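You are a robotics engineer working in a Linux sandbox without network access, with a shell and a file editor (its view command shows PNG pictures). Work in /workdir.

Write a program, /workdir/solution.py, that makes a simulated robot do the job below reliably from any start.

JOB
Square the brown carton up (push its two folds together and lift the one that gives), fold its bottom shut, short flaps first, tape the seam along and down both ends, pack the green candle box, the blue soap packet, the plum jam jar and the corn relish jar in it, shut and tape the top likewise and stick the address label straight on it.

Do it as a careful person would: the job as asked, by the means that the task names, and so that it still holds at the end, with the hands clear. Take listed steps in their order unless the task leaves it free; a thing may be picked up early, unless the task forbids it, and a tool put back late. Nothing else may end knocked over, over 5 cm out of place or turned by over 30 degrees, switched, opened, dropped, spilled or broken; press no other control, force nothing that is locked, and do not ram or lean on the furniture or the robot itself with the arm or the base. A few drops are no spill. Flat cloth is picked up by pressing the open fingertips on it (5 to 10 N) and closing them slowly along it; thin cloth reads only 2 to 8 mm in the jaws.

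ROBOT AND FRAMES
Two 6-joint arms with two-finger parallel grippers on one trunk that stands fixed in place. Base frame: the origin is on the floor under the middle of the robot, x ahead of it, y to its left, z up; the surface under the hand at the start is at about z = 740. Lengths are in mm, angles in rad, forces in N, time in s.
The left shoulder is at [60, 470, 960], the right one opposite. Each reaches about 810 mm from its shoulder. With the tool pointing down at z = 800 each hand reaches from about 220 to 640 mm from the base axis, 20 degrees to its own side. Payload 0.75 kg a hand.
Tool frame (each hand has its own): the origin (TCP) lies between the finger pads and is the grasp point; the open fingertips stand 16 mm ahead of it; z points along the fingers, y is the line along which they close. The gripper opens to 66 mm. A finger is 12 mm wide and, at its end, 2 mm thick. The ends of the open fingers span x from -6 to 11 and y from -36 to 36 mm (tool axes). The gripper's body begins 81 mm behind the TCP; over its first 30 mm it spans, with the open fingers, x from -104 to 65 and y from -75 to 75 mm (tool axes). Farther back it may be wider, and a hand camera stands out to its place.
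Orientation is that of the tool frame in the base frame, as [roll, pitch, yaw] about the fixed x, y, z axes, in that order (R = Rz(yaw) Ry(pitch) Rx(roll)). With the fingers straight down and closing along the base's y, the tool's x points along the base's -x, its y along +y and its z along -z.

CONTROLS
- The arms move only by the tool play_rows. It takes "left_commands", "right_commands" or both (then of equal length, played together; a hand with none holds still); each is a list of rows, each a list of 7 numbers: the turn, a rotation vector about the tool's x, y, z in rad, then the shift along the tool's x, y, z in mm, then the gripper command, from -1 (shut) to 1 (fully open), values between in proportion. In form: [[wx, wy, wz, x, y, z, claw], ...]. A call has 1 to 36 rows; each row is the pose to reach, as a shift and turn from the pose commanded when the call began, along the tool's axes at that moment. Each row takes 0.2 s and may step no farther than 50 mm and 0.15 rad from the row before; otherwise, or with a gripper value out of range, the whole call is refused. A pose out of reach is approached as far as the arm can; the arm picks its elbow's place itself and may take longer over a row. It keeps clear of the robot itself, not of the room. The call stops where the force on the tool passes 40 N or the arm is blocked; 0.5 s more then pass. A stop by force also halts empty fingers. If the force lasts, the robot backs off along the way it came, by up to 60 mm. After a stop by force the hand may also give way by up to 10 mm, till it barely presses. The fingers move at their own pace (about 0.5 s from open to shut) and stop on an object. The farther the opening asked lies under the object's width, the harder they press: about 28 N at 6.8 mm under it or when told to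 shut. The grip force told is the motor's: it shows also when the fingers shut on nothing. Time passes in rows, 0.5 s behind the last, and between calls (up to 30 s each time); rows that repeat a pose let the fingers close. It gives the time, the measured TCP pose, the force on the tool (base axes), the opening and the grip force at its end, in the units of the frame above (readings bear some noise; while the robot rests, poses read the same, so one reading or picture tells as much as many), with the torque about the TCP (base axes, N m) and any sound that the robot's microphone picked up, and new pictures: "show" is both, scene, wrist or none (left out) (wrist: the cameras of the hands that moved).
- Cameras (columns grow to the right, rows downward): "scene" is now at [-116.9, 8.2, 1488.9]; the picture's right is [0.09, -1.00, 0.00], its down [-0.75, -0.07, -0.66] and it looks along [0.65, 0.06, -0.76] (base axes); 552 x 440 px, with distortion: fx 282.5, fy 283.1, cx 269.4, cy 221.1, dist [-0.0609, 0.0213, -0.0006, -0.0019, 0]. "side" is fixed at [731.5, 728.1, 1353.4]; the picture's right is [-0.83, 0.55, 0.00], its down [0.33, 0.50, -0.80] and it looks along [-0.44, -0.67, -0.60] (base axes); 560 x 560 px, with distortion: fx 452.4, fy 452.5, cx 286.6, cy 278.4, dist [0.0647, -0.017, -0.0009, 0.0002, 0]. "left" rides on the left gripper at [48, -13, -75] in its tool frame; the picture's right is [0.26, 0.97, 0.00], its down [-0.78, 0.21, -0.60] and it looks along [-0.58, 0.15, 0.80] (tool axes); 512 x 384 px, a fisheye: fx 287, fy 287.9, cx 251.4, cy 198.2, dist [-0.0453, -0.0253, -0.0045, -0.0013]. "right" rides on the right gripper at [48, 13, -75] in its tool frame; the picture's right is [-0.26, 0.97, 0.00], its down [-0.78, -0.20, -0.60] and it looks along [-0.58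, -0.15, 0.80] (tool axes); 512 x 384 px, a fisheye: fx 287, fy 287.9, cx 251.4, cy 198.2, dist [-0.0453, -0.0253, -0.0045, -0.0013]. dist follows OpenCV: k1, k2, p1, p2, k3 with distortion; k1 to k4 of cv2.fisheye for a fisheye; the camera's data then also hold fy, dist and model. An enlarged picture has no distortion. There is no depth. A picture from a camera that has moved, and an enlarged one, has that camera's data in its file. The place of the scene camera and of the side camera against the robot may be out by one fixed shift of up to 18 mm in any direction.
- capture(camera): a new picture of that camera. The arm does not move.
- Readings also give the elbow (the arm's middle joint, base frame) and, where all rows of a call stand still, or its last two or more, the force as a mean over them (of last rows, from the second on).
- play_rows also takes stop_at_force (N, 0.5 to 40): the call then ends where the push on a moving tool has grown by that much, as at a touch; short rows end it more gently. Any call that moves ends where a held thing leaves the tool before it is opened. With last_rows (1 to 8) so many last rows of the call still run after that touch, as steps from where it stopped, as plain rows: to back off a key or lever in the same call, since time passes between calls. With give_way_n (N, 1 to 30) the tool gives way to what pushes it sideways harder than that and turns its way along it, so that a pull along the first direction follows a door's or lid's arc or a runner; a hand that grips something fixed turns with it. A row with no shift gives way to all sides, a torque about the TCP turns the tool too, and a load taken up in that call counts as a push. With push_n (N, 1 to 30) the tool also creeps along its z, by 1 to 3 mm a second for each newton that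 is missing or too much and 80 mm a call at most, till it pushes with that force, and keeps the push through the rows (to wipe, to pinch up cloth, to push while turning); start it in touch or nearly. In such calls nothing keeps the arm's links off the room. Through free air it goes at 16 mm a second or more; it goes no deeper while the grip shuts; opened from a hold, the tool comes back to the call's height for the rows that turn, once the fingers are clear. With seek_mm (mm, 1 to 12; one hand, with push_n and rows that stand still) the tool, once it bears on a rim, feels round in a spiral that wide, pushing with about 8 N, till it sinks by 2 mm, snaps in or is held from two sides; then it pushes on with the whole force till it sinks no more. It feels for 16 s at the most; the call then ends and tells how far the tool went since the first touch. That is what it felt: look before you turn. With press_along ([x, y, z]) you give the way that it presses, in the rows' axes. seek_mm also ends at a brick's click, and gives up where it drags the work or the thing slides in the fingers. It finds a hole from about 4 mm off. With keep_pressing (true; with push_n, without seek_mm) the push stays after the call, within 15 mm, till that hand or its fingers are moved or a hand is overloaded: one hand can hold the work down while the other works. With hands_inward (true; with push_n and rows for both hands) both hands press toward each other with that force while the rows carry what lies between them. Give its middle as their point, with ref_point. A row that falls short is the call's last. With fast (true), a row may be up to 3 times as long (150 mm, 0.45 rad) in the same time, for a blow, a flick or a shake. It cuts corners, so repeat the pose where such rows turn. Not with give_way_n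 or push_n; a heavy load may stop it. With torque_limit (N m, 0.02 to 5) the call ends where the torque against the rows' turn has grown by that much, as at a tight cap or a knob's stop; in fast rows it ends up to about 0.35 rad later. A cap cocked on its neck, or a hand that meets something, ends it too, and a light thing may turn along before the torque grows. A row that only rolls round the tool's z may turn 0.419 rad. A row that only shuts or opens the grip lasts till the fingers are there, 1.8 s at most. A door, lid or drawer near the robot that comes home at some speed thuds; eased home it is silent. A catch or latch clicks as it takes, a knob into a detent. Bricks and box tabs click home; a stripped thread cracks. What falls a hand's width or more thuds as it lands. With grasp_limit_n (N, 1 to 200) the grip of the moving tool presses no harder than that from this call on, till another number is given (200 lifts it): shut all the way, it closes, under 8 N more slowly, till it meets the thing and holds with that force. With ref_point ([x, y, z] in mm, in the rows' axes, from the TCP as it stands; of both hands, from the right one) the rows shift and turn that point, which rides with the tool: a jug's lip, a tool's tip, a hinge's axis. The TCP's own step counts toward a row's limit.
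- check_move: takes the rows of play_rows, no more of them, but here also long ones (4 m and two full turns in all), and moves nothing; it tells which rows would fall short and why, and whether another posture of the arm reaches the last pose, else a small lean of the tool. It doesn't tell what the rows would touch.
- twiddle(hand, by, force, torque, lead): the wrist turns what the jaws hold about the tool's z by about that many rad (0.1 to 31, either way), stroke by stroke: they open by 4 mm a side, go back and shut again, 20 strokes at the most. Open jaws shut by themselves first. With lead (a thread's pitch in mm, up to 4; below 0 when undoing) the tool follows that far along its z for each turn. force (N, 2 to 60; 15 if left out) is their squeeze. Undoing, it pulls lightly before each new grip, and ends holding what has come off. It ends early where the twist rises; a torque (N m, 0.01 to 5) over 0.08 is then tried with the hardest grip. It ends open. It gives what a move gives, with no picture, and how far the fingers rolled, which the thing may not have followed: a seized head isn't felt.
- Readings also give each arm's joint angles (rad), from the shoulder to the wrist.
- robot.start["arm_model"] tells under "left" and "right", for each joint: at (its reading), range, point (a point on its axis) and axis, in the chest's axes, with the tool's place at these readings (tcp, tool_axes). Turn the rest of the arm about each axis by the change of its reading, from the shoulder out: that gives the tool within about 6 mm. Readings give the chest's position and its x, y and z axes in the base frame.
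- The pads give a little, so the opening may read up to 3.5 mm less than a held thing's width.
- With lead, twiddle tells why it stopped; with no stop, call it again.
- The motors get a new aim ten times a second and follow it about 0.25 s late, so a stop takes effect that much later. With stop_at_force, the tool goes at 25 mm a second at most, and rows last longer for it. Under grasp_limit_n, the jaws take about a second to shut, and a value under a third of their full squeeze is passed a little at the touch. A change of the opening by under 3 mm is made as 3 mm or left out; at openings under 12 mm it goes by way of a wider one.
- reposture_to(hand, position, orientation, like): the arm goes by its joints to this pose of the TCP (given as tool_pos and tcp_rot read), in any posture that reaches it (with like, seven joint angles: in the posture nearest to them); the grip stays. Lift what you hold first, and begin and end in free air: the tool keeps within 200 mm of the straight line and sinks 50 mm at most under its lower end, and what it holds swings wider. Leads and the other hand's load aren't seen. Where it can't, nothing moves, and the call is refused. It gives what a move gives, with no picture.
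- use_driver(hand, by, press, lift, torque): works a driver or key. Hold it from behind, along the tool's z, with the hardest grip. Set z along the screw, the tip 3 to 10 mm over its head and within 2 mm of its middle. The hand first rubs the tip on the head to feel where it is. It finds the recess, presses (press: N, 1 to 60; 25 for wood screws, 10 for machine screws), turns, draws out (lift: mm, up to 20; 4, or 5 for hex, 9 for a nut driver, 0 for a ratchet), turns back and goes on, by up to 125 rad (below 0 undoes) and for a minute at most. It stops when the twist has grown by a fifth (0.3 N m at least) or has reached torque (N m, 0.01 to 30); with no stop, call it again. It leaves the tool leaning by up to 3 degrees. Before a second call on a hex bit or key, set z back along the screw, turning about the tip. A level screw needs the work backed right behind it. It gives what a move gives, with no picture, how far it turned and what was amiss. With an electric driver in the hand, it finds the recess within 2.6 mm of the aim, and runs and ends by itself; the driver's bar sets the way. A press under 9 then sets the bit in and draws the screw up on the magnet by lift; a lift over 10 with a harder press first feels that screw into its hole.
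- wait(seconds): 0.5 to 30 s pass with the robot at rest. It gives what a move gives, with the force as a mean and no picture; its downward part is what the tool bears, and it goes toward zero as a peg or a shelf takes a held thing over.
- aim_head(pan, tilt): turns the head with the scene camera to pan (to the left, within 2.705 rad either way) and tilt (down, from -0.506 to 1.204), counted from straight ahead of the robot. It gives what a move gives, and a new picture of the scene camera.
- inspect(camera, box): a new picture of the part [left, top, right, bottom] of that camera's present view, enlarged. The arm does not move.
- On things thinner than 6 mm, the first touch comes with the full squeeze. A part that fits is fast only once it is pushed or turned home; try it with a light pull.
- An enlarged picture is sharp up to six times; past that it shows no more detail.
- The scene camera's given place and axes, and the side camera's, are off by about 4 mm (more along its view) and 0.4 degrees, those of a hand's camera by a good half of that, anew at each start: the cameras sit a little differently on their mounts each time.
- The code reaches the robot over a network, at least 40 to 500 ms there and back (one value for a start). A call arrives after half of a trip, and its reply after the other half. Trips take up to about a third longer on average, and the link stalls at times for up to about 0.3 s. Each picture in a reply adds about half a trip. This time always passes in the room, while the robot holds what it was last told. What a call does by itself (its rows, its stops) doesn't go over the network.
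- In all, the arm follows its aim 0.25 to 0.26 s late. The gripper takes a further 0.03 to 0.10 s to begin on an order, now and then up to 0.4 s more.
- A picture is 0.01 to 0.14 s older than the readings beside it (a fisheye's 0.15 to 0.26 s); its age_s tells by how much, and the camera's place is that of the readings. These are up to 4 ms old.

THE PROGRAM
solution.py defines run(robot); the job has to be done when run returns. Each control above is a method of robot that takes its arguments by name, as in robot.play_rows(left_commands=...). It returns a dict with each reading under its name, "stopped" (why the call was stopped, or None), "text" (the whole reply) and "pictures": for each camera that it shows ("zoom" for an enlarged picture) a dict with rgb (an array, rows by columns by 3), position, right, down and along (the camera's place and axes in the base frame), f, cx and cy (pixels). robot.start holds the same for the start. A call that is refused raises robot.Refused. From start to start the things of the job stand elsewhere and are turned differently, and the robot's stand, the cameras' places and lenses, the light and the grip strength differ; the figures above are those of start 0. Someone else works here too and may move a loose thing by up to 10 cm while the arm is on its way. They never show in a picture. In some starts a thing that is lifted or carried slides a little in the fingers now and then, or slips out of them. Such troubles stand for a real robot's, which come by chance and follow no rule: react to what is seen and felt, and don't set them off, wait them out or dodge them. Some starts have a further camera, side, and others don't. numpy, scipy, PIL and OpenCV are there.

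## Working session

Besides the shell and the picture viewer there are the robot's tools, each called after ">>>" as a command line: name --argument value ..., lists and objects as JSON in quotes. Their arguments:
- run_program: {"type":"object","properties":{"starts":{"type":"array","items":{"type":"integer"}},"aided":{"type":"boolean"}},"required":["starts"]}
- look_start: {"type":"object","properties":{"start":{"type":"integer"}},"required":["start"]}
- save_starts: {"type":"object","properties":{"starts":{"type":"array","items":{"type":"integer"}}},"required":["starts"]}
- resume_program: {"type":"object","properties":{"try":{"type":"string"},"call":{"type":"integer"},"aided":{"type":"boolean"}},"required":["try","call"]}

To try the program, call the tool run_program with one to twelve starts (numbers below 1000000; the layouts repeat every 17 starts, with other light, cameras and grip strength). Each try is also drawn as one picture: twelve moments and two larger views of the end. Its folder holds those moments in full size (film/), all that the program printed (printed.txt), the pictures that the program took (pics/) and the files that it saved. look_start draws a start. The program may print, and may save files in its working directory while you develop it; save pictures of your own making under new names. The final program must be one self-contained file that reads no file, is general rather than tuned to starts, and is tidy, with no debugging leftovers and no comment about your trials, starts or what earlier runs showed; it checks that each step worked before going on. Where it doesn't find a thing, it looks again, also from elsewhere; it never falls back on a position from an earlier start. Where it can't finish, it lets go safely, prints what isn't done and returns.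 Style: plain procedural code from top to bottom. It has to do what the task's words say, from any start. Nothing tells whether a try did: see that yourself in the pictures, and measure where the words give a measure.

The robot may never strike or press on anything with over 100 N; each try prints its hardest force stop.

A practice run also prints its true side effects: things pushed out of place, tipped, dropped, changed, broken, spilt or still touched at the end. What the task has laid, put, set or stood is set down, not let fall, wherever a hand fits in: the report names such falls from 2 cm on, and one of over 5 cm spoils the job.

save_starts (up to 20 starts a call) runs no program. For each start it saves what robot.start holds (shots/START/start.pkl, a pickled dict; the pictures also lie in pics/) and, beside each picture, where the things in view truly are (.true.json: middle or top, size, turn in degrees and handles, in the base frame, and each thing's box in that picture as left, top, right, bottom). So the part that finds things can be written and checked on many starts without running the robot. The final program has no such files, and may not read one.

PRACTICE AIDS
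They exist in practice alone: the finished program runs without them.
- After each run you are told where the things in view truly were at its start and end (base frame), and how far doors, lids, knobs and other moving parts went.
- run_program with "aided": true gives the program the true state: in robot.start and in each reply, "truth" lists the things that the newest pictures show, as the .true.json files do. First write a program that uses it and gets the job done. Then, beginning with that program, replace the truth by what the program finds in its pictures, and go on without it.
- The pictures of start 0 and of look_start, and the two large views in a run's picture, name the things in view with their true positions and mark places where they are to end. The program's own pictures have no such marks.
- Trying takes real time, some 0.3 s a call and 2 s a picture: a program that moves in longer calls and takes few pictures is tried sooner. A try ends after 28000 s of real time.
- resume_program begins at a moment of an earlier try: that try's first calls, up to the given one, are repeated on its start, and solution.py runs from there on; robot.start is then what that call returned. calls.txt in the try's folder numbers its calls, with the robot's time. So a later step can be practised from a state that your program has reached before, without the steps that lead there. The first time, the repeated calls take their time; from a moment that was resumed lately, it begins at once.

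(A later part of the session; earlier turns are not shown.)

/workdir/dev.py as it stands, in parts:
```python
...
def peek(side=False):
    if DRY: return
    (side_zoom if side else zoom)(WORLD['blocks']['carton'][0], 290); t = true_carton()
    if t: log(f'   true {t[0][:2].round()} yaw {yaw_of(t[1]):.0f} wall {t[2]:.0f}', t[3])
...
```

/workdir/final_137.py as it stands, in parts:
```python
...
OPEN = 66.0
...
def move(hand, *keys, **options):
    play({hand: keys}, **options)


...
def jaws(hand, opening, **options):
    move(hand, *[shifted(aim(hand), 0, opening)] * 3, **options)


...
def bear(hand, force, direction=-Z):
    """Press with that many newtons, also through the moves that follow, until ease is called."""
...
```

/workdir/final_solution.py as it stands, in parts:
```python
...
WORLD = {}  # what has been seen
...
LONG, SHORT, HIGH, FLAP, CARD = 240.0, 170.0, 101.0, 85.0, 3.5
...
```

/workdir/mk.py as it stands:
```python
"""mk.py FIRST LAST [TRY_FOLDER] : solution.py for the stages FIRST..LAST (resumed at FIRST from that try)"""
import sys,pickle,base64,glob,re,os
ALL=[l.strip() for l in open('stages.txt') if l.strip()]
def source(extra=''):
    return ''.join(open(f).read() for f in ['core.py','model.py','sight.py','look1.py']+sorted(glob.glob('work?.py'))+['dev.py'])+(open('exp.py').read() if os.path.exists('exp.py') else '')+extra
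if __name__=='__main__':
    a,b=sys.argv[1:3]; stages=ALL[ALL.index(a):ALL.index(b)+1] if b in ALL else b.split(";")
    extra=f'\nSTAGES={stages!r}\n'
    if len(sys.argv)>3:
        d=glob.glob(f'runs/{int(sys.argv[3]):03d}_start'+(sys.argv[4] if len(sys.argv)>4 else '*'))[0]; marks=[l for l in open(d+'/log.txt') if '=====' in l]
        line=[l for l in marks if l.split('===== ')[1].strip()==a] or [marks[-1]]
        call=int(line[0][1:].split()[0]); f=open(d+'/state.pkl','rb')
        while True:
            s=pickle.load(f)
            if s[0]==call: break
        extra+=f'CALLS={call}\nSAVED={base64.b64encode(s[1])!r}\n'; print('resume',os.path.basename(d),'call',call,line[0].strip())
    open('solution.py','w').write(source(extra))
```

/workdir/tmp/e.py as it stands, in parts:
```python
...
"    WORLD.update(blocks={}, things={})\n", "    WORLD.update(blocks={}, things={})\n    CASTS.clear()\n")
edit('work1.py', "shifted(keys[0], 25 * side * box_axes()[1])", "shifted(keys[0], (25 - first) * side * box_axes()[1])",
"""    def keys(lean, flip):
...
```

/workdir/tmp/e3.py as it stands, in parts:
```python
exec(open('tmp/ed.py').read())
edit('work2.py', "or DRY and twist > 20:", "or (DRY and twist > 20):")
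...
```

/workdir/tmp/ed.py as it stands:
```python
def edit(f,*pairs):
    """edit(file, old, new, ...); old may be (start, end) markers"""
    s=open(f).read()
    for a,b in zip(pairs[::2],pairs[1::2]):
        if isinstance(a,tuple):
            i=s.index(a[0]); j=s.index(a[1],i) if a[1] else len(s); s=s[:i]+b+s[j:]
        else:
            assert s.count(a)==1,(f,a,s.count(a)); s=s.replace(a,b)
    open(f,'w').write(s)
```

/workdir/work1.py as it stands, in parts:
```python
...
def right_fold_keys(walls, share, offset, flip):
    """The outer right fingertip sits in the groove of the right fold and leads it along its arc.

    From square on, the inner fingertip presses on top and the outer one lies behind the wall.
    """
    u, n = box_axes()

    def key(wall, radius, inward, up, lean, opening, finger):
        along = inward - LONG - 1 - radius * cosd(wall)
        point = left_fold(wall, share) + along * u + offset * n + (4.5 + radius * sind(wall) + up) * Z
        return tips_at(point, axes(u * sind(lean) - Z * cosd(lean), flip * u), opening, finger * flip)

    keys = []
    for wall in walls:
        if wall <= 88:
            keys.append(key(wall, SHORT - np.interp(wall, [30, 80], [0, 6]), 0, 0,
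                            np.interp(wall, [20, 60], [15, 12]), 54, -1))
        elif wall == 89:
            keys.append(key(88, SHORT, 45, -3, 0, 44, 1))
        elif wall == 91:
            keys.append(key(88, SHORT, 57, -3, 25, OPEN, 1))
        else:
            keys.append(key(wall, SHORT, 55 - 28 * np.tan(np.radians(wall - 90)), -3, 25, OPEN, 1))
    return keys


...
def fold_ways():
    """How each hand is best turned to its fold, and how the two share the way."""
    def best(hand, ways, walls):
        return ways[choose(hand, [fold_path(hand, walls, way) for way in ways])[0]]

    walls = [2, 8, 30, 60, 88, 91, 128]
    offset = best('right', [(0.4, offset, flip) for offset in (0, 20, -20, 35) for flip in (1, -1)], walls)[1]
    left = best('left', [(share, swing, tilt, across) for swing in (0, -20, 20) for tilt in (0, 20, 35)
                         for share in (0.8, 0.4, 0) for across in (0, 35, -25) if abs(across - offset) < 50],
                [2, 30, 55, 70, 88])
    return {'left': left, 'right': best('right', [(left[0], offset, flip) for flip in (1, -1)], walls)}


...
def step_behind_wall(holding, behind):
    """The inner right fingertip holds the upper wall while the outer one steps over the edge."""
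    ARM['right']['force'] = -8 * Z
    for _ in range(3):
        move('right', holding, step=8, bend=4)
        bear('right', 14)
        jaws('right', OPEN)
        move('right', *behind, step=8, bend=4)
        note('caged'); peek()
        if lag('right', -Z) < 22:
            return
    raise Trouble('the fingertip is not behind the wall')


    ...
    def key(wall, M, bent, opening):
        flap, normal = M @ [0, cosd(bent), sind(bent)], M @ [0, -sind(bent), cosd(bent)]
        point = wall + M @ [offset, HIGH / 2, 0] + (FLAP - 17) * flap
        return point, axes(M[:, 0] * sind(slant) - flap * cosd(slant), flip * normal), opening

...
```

View /workdir/tmp/m.png

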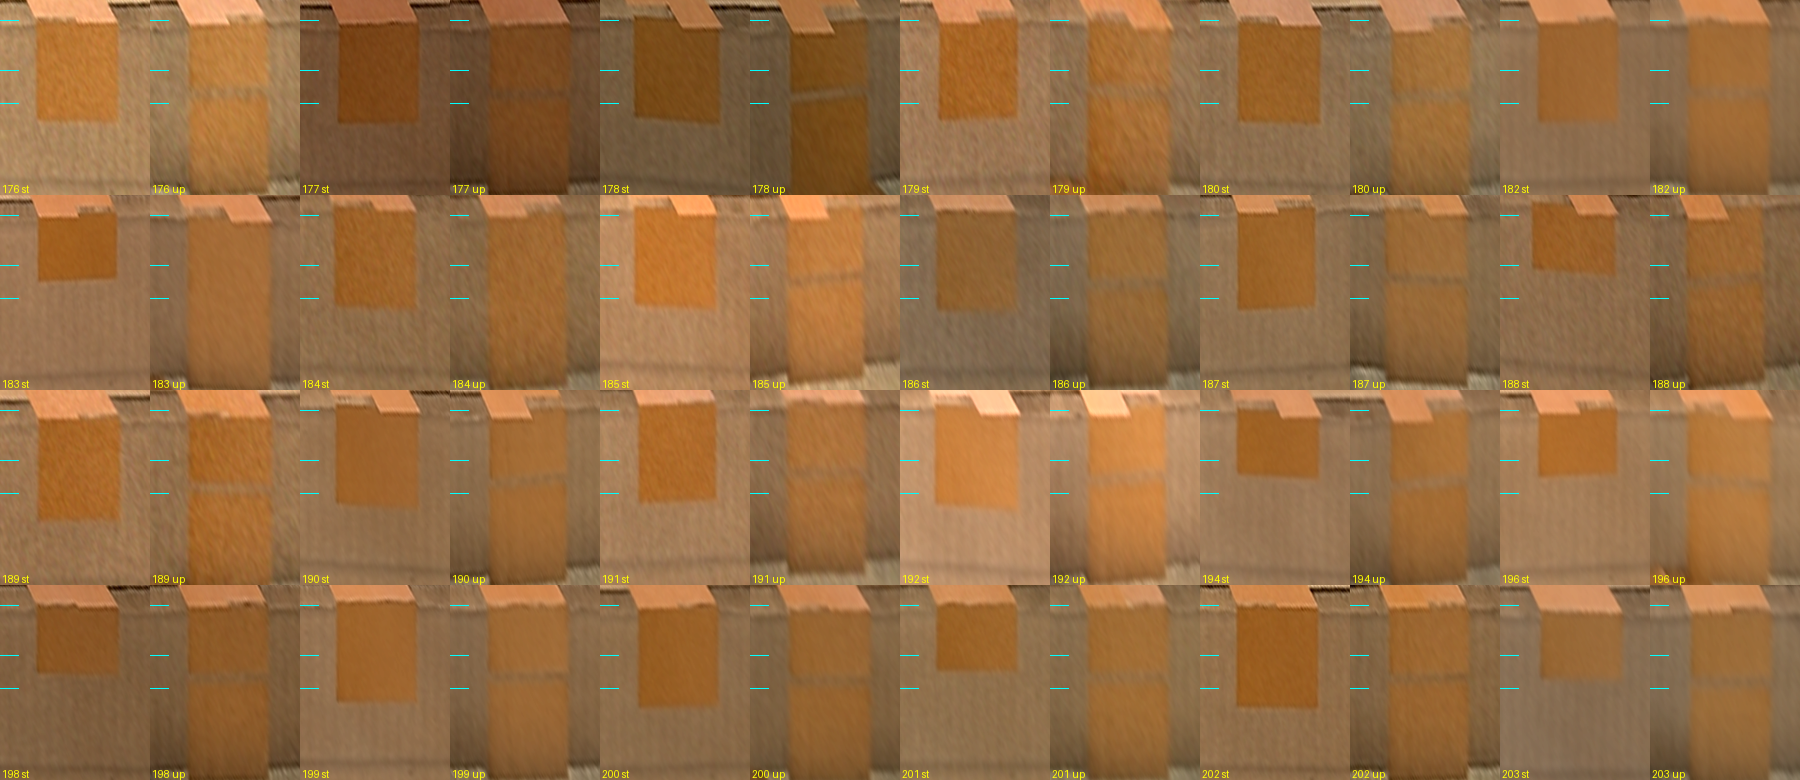

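```bash
cd /workdir && export OMP_NUM_THREADS=1 && cat dry.py | cut -c1-220 | head -40; python3 dry.py > tmp/dry_before.txt; python3 - <<'E'
exec(open('tmp/ed.py').read())
edit('work1.py', "keys.append(key(88, SHORT, 45, -3, 0, 44, 1))", "keys.append(key(88, SHORT, 45, -3, -6, 44, 1))",
"""    walls = [2, 8, 30, 60, 88, 91, 128]
""", """    walls = [2, 8, 30, 60, 88, 89, 91, 128]
    shares = (0.8, 0.4, 0) if WORLD['box']['wall'] < 8 else (0, 0.4, 0.8)  # one that has sunk back has come its way
""",
"for share in (0.8, 0.4, 0) for across", "for share in shares for across")
E
python3 dry.py > tmp/dry_after.txt; grep -v option tmp/dry_after.txt | cut -c1-160 | tail -30; echo; grep "square_up right option 0/1" tmp/dry_before.txt | cut -c1-120; echo; grep "square_up right option 0/1" tmp/dry_after.txt | cut -c1-120
```

```text
"""Kinematics-only stand-in: dry.py [-v] START... (all stages)"""
import sys,pickle,json,glob,time,numpy as np
from scipy.spatial.transform import Rotation as Rot
import core as K, mk
class Fake:
    class Refused(Exception): pass
    def __init__(s,n):
        s.start=pickle.load(open(f'shots/{n}/start.pkl','rb')); T={}
        for f in glob.glob(f'shots/{n}/pics/*.true.json'):
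            for t in json.load(open(f))['things']: T[t['name']]=t
        if 'red tape gun' not in T:
            c,y={4:((480,370),-82),9:((640,330),-82),13:((610,450),-82),14:((560,390),-60),16:((570,470),-82)}[n]
            T['red tape gun']={'name':'red tape gun','centre':[*c,769],'size':[307,125,58],'yaw':y}
        s.start['truth']=list(T.values()); s.r=dict(s.start); s.calls=0; s.pics=0
        s.cmd={h:(np.array(s.r[h+'_tool_pos']),Rot.from_euler('xyz',s.r[h+'_tcp_rot']).as_matrix()) for h in K.HANDS}
        s.q={h:np.delete(np.array(s.r[h+'_joint angles']),2) for h in K.HANDS}; s.qc={h:s.q[h].copy() for h in K.HANDS}
    def out(s,dt=0.1):
        s.calls+=1; s.r=dict(s.r); s.r['time']=round(s.r['time']+dt,1); s.r['stopped']=None; s.r['text']=''; return s.r
    def play_rows(s,**kw):
        r=s.out(0)
        for h in K.HANDS:
            rows=kw.get(h+'_commands')
            if not rows: continue
            assert len(rows)<=36
            p0,R0=s.cmd[h]
            for row in rows:
                p=p0+R0@row[3:6]; R=R0@Rot.from_rotvec(row[:3]).as_matrix(); q=K.inverse(h,p,R,s.qc[h])
                if q is None: print('DRY: out of reach',s.M['LINK']['stage'],h,p); continue
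                if np.abs(q-s.qc[h]).max()>0.7: print('DRY: jump',s.M['LINK']['stage'],h,p,(q-s.qc[h]).round(2).tolist())
                s.qc[h]=q; w,sag=K.softness(q); s.q[h]=np.clip(s.q[h],q+sag-w,q+sag+w)
            s.cmd[h]=(p,R); pm,Rm=K.forward(h,s.q[h])
            r[h+'_tool_pos']=pm.tolist(); r[h+'_tcp_rot']=Rot.from_matrix(Rm).as_euler('xyz').tolist()
            r[h+'_joint angles']=np.insert(s.q[h],2,0).tolist(); r[h+'_finger_gap']=max(33*(1+rows[-1][6]),s.width(h)); n=len(rows)
        r['time']=round(r['time']+0.2*n+0.6,1)
        return r
    def width(s,h): return s.M['LINK'].get('dry width') if h=='left' and s.M['LINK'].get('dry width') else 2.5
    def wait(s,seconds): return s.out(seconds)
    def capture(s,camera): return s.out()
    def inspect(s,camera,box): return s.out()
    def aim_head(s,pan,tilt): return s.out()
--- 0: 316 calls 795.2 s, cpu 7 lay_label:l(arm=-12)
--- 1: 320 calls 802.4 s, cpu 7 lay_label:l(arm=-12)
--- 2: 331 calls 842.8 s, cpu 8 lay_label:l(arm=-12)
--- 3: 330 calls 835.0 s, cpu 8 pack,'blue soap packet':l7(carton=-1) lay_label:l(arm=-12)
--- 4: 329 calls 836.0 s, cpu 8 pack,'green candle box':l8(jam=-3) pack,'blue soap packet':l7(stand=-18) lay_label:l(arm=-12)
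--- 5: 336 calls 829.0 s, cpu 8 lay_label:l(arm=-12)
--- 6: 334 calls 840.0 s, cpu 8 pack,'green candle box':l8(relish=-3) lay_label:l(arm=-13)
--- 7: 310 calls 789.0 s, cpu 7 lay_label:l(arm=-12)
--- 8: 322 calls 830.4 s, cpu 8 lay_label:l(arm=-14)
--- 9: 328 calls 827.0 s, cpu 8 lay_label:l(arm=-12)
--- 10: 342 calls 847.2 s, cpu 9 open_carton:r(feeder=-17) lay_label:l(arm=-12)
--- 11: 331 calls 835.6 s, cpu 9 open_carton:r(feeder=-17) pack,'green candle box':l8(jam=-5) lay_label:l(arm=-13)
--- 12: 322 calls 802.0 s, cpu 7 lay_label:l(arm=-12)
--- 13: 314 calls 804.8 s, cpu 7 lay_label:l(arm=-12)
--- 14: 328 calls 829.8 s, cpu 9 pack,'green candle box':l8(jam=-6) lay_label:l(arm=-12)
--- 15: 337 calls 846.0 s, cpu 9 lay_label:l(arm=-13)
--- 16: 312 calls 788.0 s, cpu 7 turn_over:r(table=-8,feeder=-7) lay_label:l(arm=-12)
```

```bash
cd /workdir && export OMP_NUM_THREADS=1 && diff <(sed 's/cpu [0-9]*//' tmp/dry_before.txt) <(sed 's/cpu [0-9]*//' tmp/dry_after.txt) | cut -c1-150; python3 dry.py -v > tmp/dry_v.txt; grep "square_up right option\|square_up left option [0-9]*/54\|^---" tmp/dry_v.txt | sed 's/.*square_up //' | grep -v "/8 \|/2 " | cut -c1-70 | paste - - - | cut -c1-150; sed -n '/^def rate/,/^def approach/p' model.py core.py
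```

```text
1c1
< --- 0: 316 calls 794.6 s,  lay_label:l(arm=-12)
---
> --- 0: 316 calls 795.2 s,  lay_label:l(arm=-12)
16c16
< --- 1: 320 calls 801.8 s,  lay_label:l(arm=-12)
---
> --- 1: 320 calls 802.4 s,  lay_label:l(arm=-12)
31c31
< --- 2: 331 calls 842.2 s,  lay_label:l(arm=-12)
---
> --- 2: 331 calls 842.8 s,  lay_label:l(arm=-12)
47c47
< --- 3: 330 calls 834.4 s,  pack,'blue soap packet':l7(carton=-1) lay_label:l(arm=-12)
---
> --- 3: 330 calls 835.0 s,  pack,'blue soap packet':l7(carton=-1) lay_label:l(arm=-12)
63c63
< --- 4: 329 calls 835.4 s,  pack,'green candle box':l8(jam=-3) pack,'blue soap packet':l7(stand=-18) lay_label:l(arm=-12)
---
> --- 4: 329 calls 836.0 s,  pack,'green candle box':l8(jam=-3) pack,'blue soap packet':l7(stand=-18) lay_label:l(arm=-12)
79c79
< --- 5: 336 calls 828.4 s,  lay_label:l(arm=-12)
---
> --- 5: 336 calls 829.0 s,  lay_label:l(arm=-12)
95c95
< --- 6: 334 calls 839.4 s,  pack,'green candle box':l8(relish=-3) lay_label:l(arm=-13)
---
> --- 6: 334 calls 840.0 s,  pack,'green candle box':l8(relish=-3) lay_label:l(arm=-13)
112c112
< --- 7: 310 calls 788.4 s,  lay_label:l(arm=-12)
---
> --- 7: 310 calls 789.0 s,  lay_label:l(arm=-12)
126c126
< --- 8: 322 calls 829.8 s,  lay_label:l(arm=-14)
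---
> --- 8: 322 calls 830.4 s,  lay_label:l(arm=-14)
141c141
< --- 9: 328 calls 826.4 s,  lay_label:l(arm=-12)
---
> --- 9: 328 calls 827.0 s,  lay_label:l(arm=-12)
157c157
< --- 10: 342 calls 846.6 s,  open_carton:r(feeder=-17) lay_label:l(arm=-12)
---
> --- 10: 342 calls 847.2 s,  open_carton:r(feeder=-17) lay_label:l(arm=-12)
175c175
< --- 11: 331 calls 835.0 s,  open_carton:r(feeder=-17) pack,'green candle box':l8(jam=-5) lay_label:l(arm=-13)
---
> --- 11: 331 calls 835.6 s,  open_carton:r(feeder=-17) pack,'green candle box':l8(jam=-5) lay_label:l(arm=-13)
192c192
< --- 12: 322 calls 801.4 s,  lay_label:l(arm=-12)
---
> --- 12: 322 calls 802.0 s,  lay_label:l(arm=-12)
206c206
< --- 13: 314 calls 804.2 s,  lay_label:l(arm=-12)
---
> --- 13: 314 calls 804.8 s,  lay_label:l(arm=-12)
220c220
< --- 14: 328 calls 829.2 s,  pack,'green candle box':l8(jam=-6) lay_label:l(arm=-12)
---
> --- 14: 328 calls 829.8 s,  pack,'green candle box':l8(jam=-6) lay_label:l(arm=-12)
236c236
< --- 15: 337 calls 845.4 s,  lay_label:l(arm=-13)
---
> --- 15: 337 calls 846.0 s,  lay_label:l(arm=-13)
253c253
< --- 16: 312 calls 787.4 s,  turn_over:r(table=-8,feeder=-7) lay_label:l(arm=-12)
---
> --- 16: 312 calls 788.0 s,  turn_over:r(table=-8,feeder=-7) lay_label:l(arm=-12)
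--- 0: 316 calls 795.2 s, cpu 7 	right option 0/1 margin 0.63 q4 0.65 elbow 1.16 {}	--- 1: 320 calls 802.4 s, cpu 8 
right option 0/1 margin 0.62 q4 0.65 elbow 1.09 {}	--- 2: 331 calls 842.8 s, cpu 7 	left option 0/54 margin 0.34 q4 0.58 elbow 1.19 {}
right option 0/1 margin 0.69 q4 0.65 elbow 1.38 {}	--- 3: 330 calls 835.0 s, cpu 8 	right option 0/1 margin 0.73 q4 0.60 elbow 1.44 {}
--- 4: 329 calls 836.0 s, cpu 8 	right option 0/1 margin 0.56 q4 0.78 elbow 1.10 {}	--- 5: 336 calls 829.0 s, cpu 8 
right option 0/1 margin 0.65 q4 0.59 elbow 1.11 {}	--- 6: 334 calls 840.0 s, cpu 8 	right option 0/1 margin 0.82 q4 0.49 elbow 1.65 {}
--- 7: 310 calls 789.0 s, cpu 7 	left option 0/54 margin 0.46 q4 0.55 elbow 1.44 {}	right option 0/1 margin 0.72 q4 0.56 elbow 1.35 {}
--- 8: 322 calls 830.4 s, cpu 8 	left option 0/54 margin 0.25 q4 0.48 elbow 1.01 {}	right option 0/1 margin 0.44 q4 1.01 elbow 1.05 {}
--- 9: 328 calls 827.0 s, cpu 8 	right option 0/1 margin 0.80 q4 0.45 elbow 1.39 {}	--- 10: 342 calls 847.2 s, cpu 10 
right option 0/1 margin 0.61 q4 0.70 elbow 1.14 {}	--- 11: 331 calls 835.6 s, cpu 9 	right option 0/1 margin 0.54 q4 0.76 elbow 0.93 {}
--- 12: 322 calls 802.0 s, cpu 8 	right option 0/1 margin 0.60 q4 0.67 elbow 1.03 {}	--- 13: 314 calls 804.8 s, cpu 8 
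right option 0/1 margin 0.68 q4 0.51 elbow 1.12 {}	--- 14: 328 calls 829.8 s, cpu 9 	right option 0/1 margin 0.67 q4 0.74 elbow 1.43 {}
--- 15: 337 calls 846.0 s, cpu 9 	right option 0/1 margin 0.53 q4 0.83 elbow 1.03 {}	--- 16: 312 calls 788.0 s, cpu 7 
left option 19/54 margin 0.59 q4 0.54 elbow 1.74 {}	right option 0/1 margin 0.69 q4 0.55 elbow 1.24 {}	
def rate(hand, options, skip=('carton', 'arm'), held=False):
    """Of some lists of keys, the one with most to spare: its marks, number and first posture.

    With held, the arm has to begin in the kind of posture that it has now.
    """
    found = [(-1000, None, None)]
    for i, keys in enumerate(options):
        for q in postures(hand, *keys[0][:2]) if keys else ():
            change = np.abs(q - ARM[hand]['q'])
            Q = None if held and change[3:].max() > 1.5 else trace(hand, keys, q)
            if Q is None:
                continue
            room = clearances(hand, Q, max(k[2] for k in keys), skip)
            room['table'] = 2.5 * room['table'] + 15
            room = np.min(list(room.values()))
            spare = min(0.2, *map(joint_margin, Q))
            bent = min(0.35, np.abs(Q[:, 4]).min(), 1.5 * (Q[:, 2].min() - CRANK))
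            found.append((50 * spare + 30 * bent + min(room, 15) - 0.25 * change.sum() - 0.1 * i, i, q))
    return max(found, key=lambda f: f[0])


def choose(hand, options, skip=('carton', 'arm'), held=False):
    _, number, q = rate(hand, options, skip, held)
    if q is None:
        raise Trouble(f'the {hand} hand cannot get at its work')
    return number, q


def room_along(hand, keys, thing):
    """How far the arm keeps from a thing along the keys."""
    Q = trace(hand, keys, choose(hand, [keys])[1])
    return clearances(hand, Q, max(k[2] for k in keys))[thing].min()


def joint_line(a, b):
    """Postures from a to b; while the wrist is nearly straight, it is the only joint to move."""
    nodes = [a, b]
    if a[4] * b[4] < 0 or abs(a[4]) < 0.1:
        q = a if abs(a[4]) < 0.25 else a + (b - a) * a[4] / (a[4] - b[4])
        nodes[1:1] = [np.r_[q[:4], np.clip(end[4], -0.25, 0.25), q[5]] for end in (a, b)]
    line = np.vstack([np.linspace(p, q, int(max(*np.abs(q - p) / 0.07, np.abs(q - p)[:3].sum() / 0.1)) + 2)[1:]
                      for p, q in zip(nodes, nodes[1:])])
    return line[np.abs(line[:, 4]) > 0.001]


def free_way(hand, goal, opening):
    """Postures that lead round the things to the goal posture."""
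    start, rng, best = ARM[hand]['q'], np.random.default_rng(0), None
    room_start, room_goal = clearance(hand, [start, goal], opening).T[:, :, None] - 2
    for i in range(500):
        spread = min(0.5, 0.1 + i / 300) * np.array([0.7, 0.6, 0.7, 1, 1, 1])
        vias = [np.clip(start + (goal - start) * t + rng.normal([0, -0.15, 0, 0, 0, 0], spread),
                        LIMITS[:, 0] + 0.1, LIMITS[:, 1] - 0.1)
                for t in ([], [0.5], [0.1, 0.9])[min(i, 1 + i % 2)]]
        nodes = [start, *vias, goal]
        path = np.vstack([joint_line(a, b) for a, b in zip(nodes, nodes[1:])])
        need = np.minimum(25, np.minimum(room_start + 60 * np.abs(path - start).max(1),
                                         room_goal + 60 * np.abs(path - goal).max(1)))
        lack = max(0, (need - clearance(hand, path, opening)).max())
        twist = np.abs(np.diff(path[:, 3]))[np.abs(path[1:, 4]) < 0.2].sum()
        cost = len(path) + 20 * lack + 8 * twist
        if best is None or cost < best[0]:
            best = cost, lack, path
        if best[1] == 0 and (i == 0 or i > 40):
            break
    if best[1] > 15:
        raise Trouble(f'no free way for the {hand} hand')
    return best[2]


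def travel(hand, goal, opening, step=48):
    """Go round the things to the goal posture."""
    ARM[hand]['bias'] = np.zeros(6)
    for _ in range(5):
        path = free_way(hand, goal, max(opening, aim(hand)[2]))
        try:
            move(hand, *[(*forward(hand, q), opening) for q in path], step=step, bend=8)
        except Trouble as trouble:
            if 'fell short' not in str(trouble):
                raise
        if np.abs(joints(hand) - goal).max() < 0.3:
            return
        ARM[hand]['q'] = read_posture(hand)
    raise Trouble(f'the {hand} arm does not take the posture')


def approach(options, look, skip=('carton', 'arm')):
```

```bash
cd /workdir && export OMP_NUM_THREADS=1 && python3 - <<'E'
exec(open('tmp/ed.py').read())
edit('work1.py', """        bear('right', 14)
        jaws('right', OPEN)
        move('right', *behind""", """        bear('right', 14); peek()
        jaws('right', OPEN); peek()
        move('right', *behind""")
E
echo "def finish(): LINK['robot'].aim_head(pan=2.0, tilt=0)" > exp.py; python3 mk.py survey open_carton
```

```text
(no output)
```

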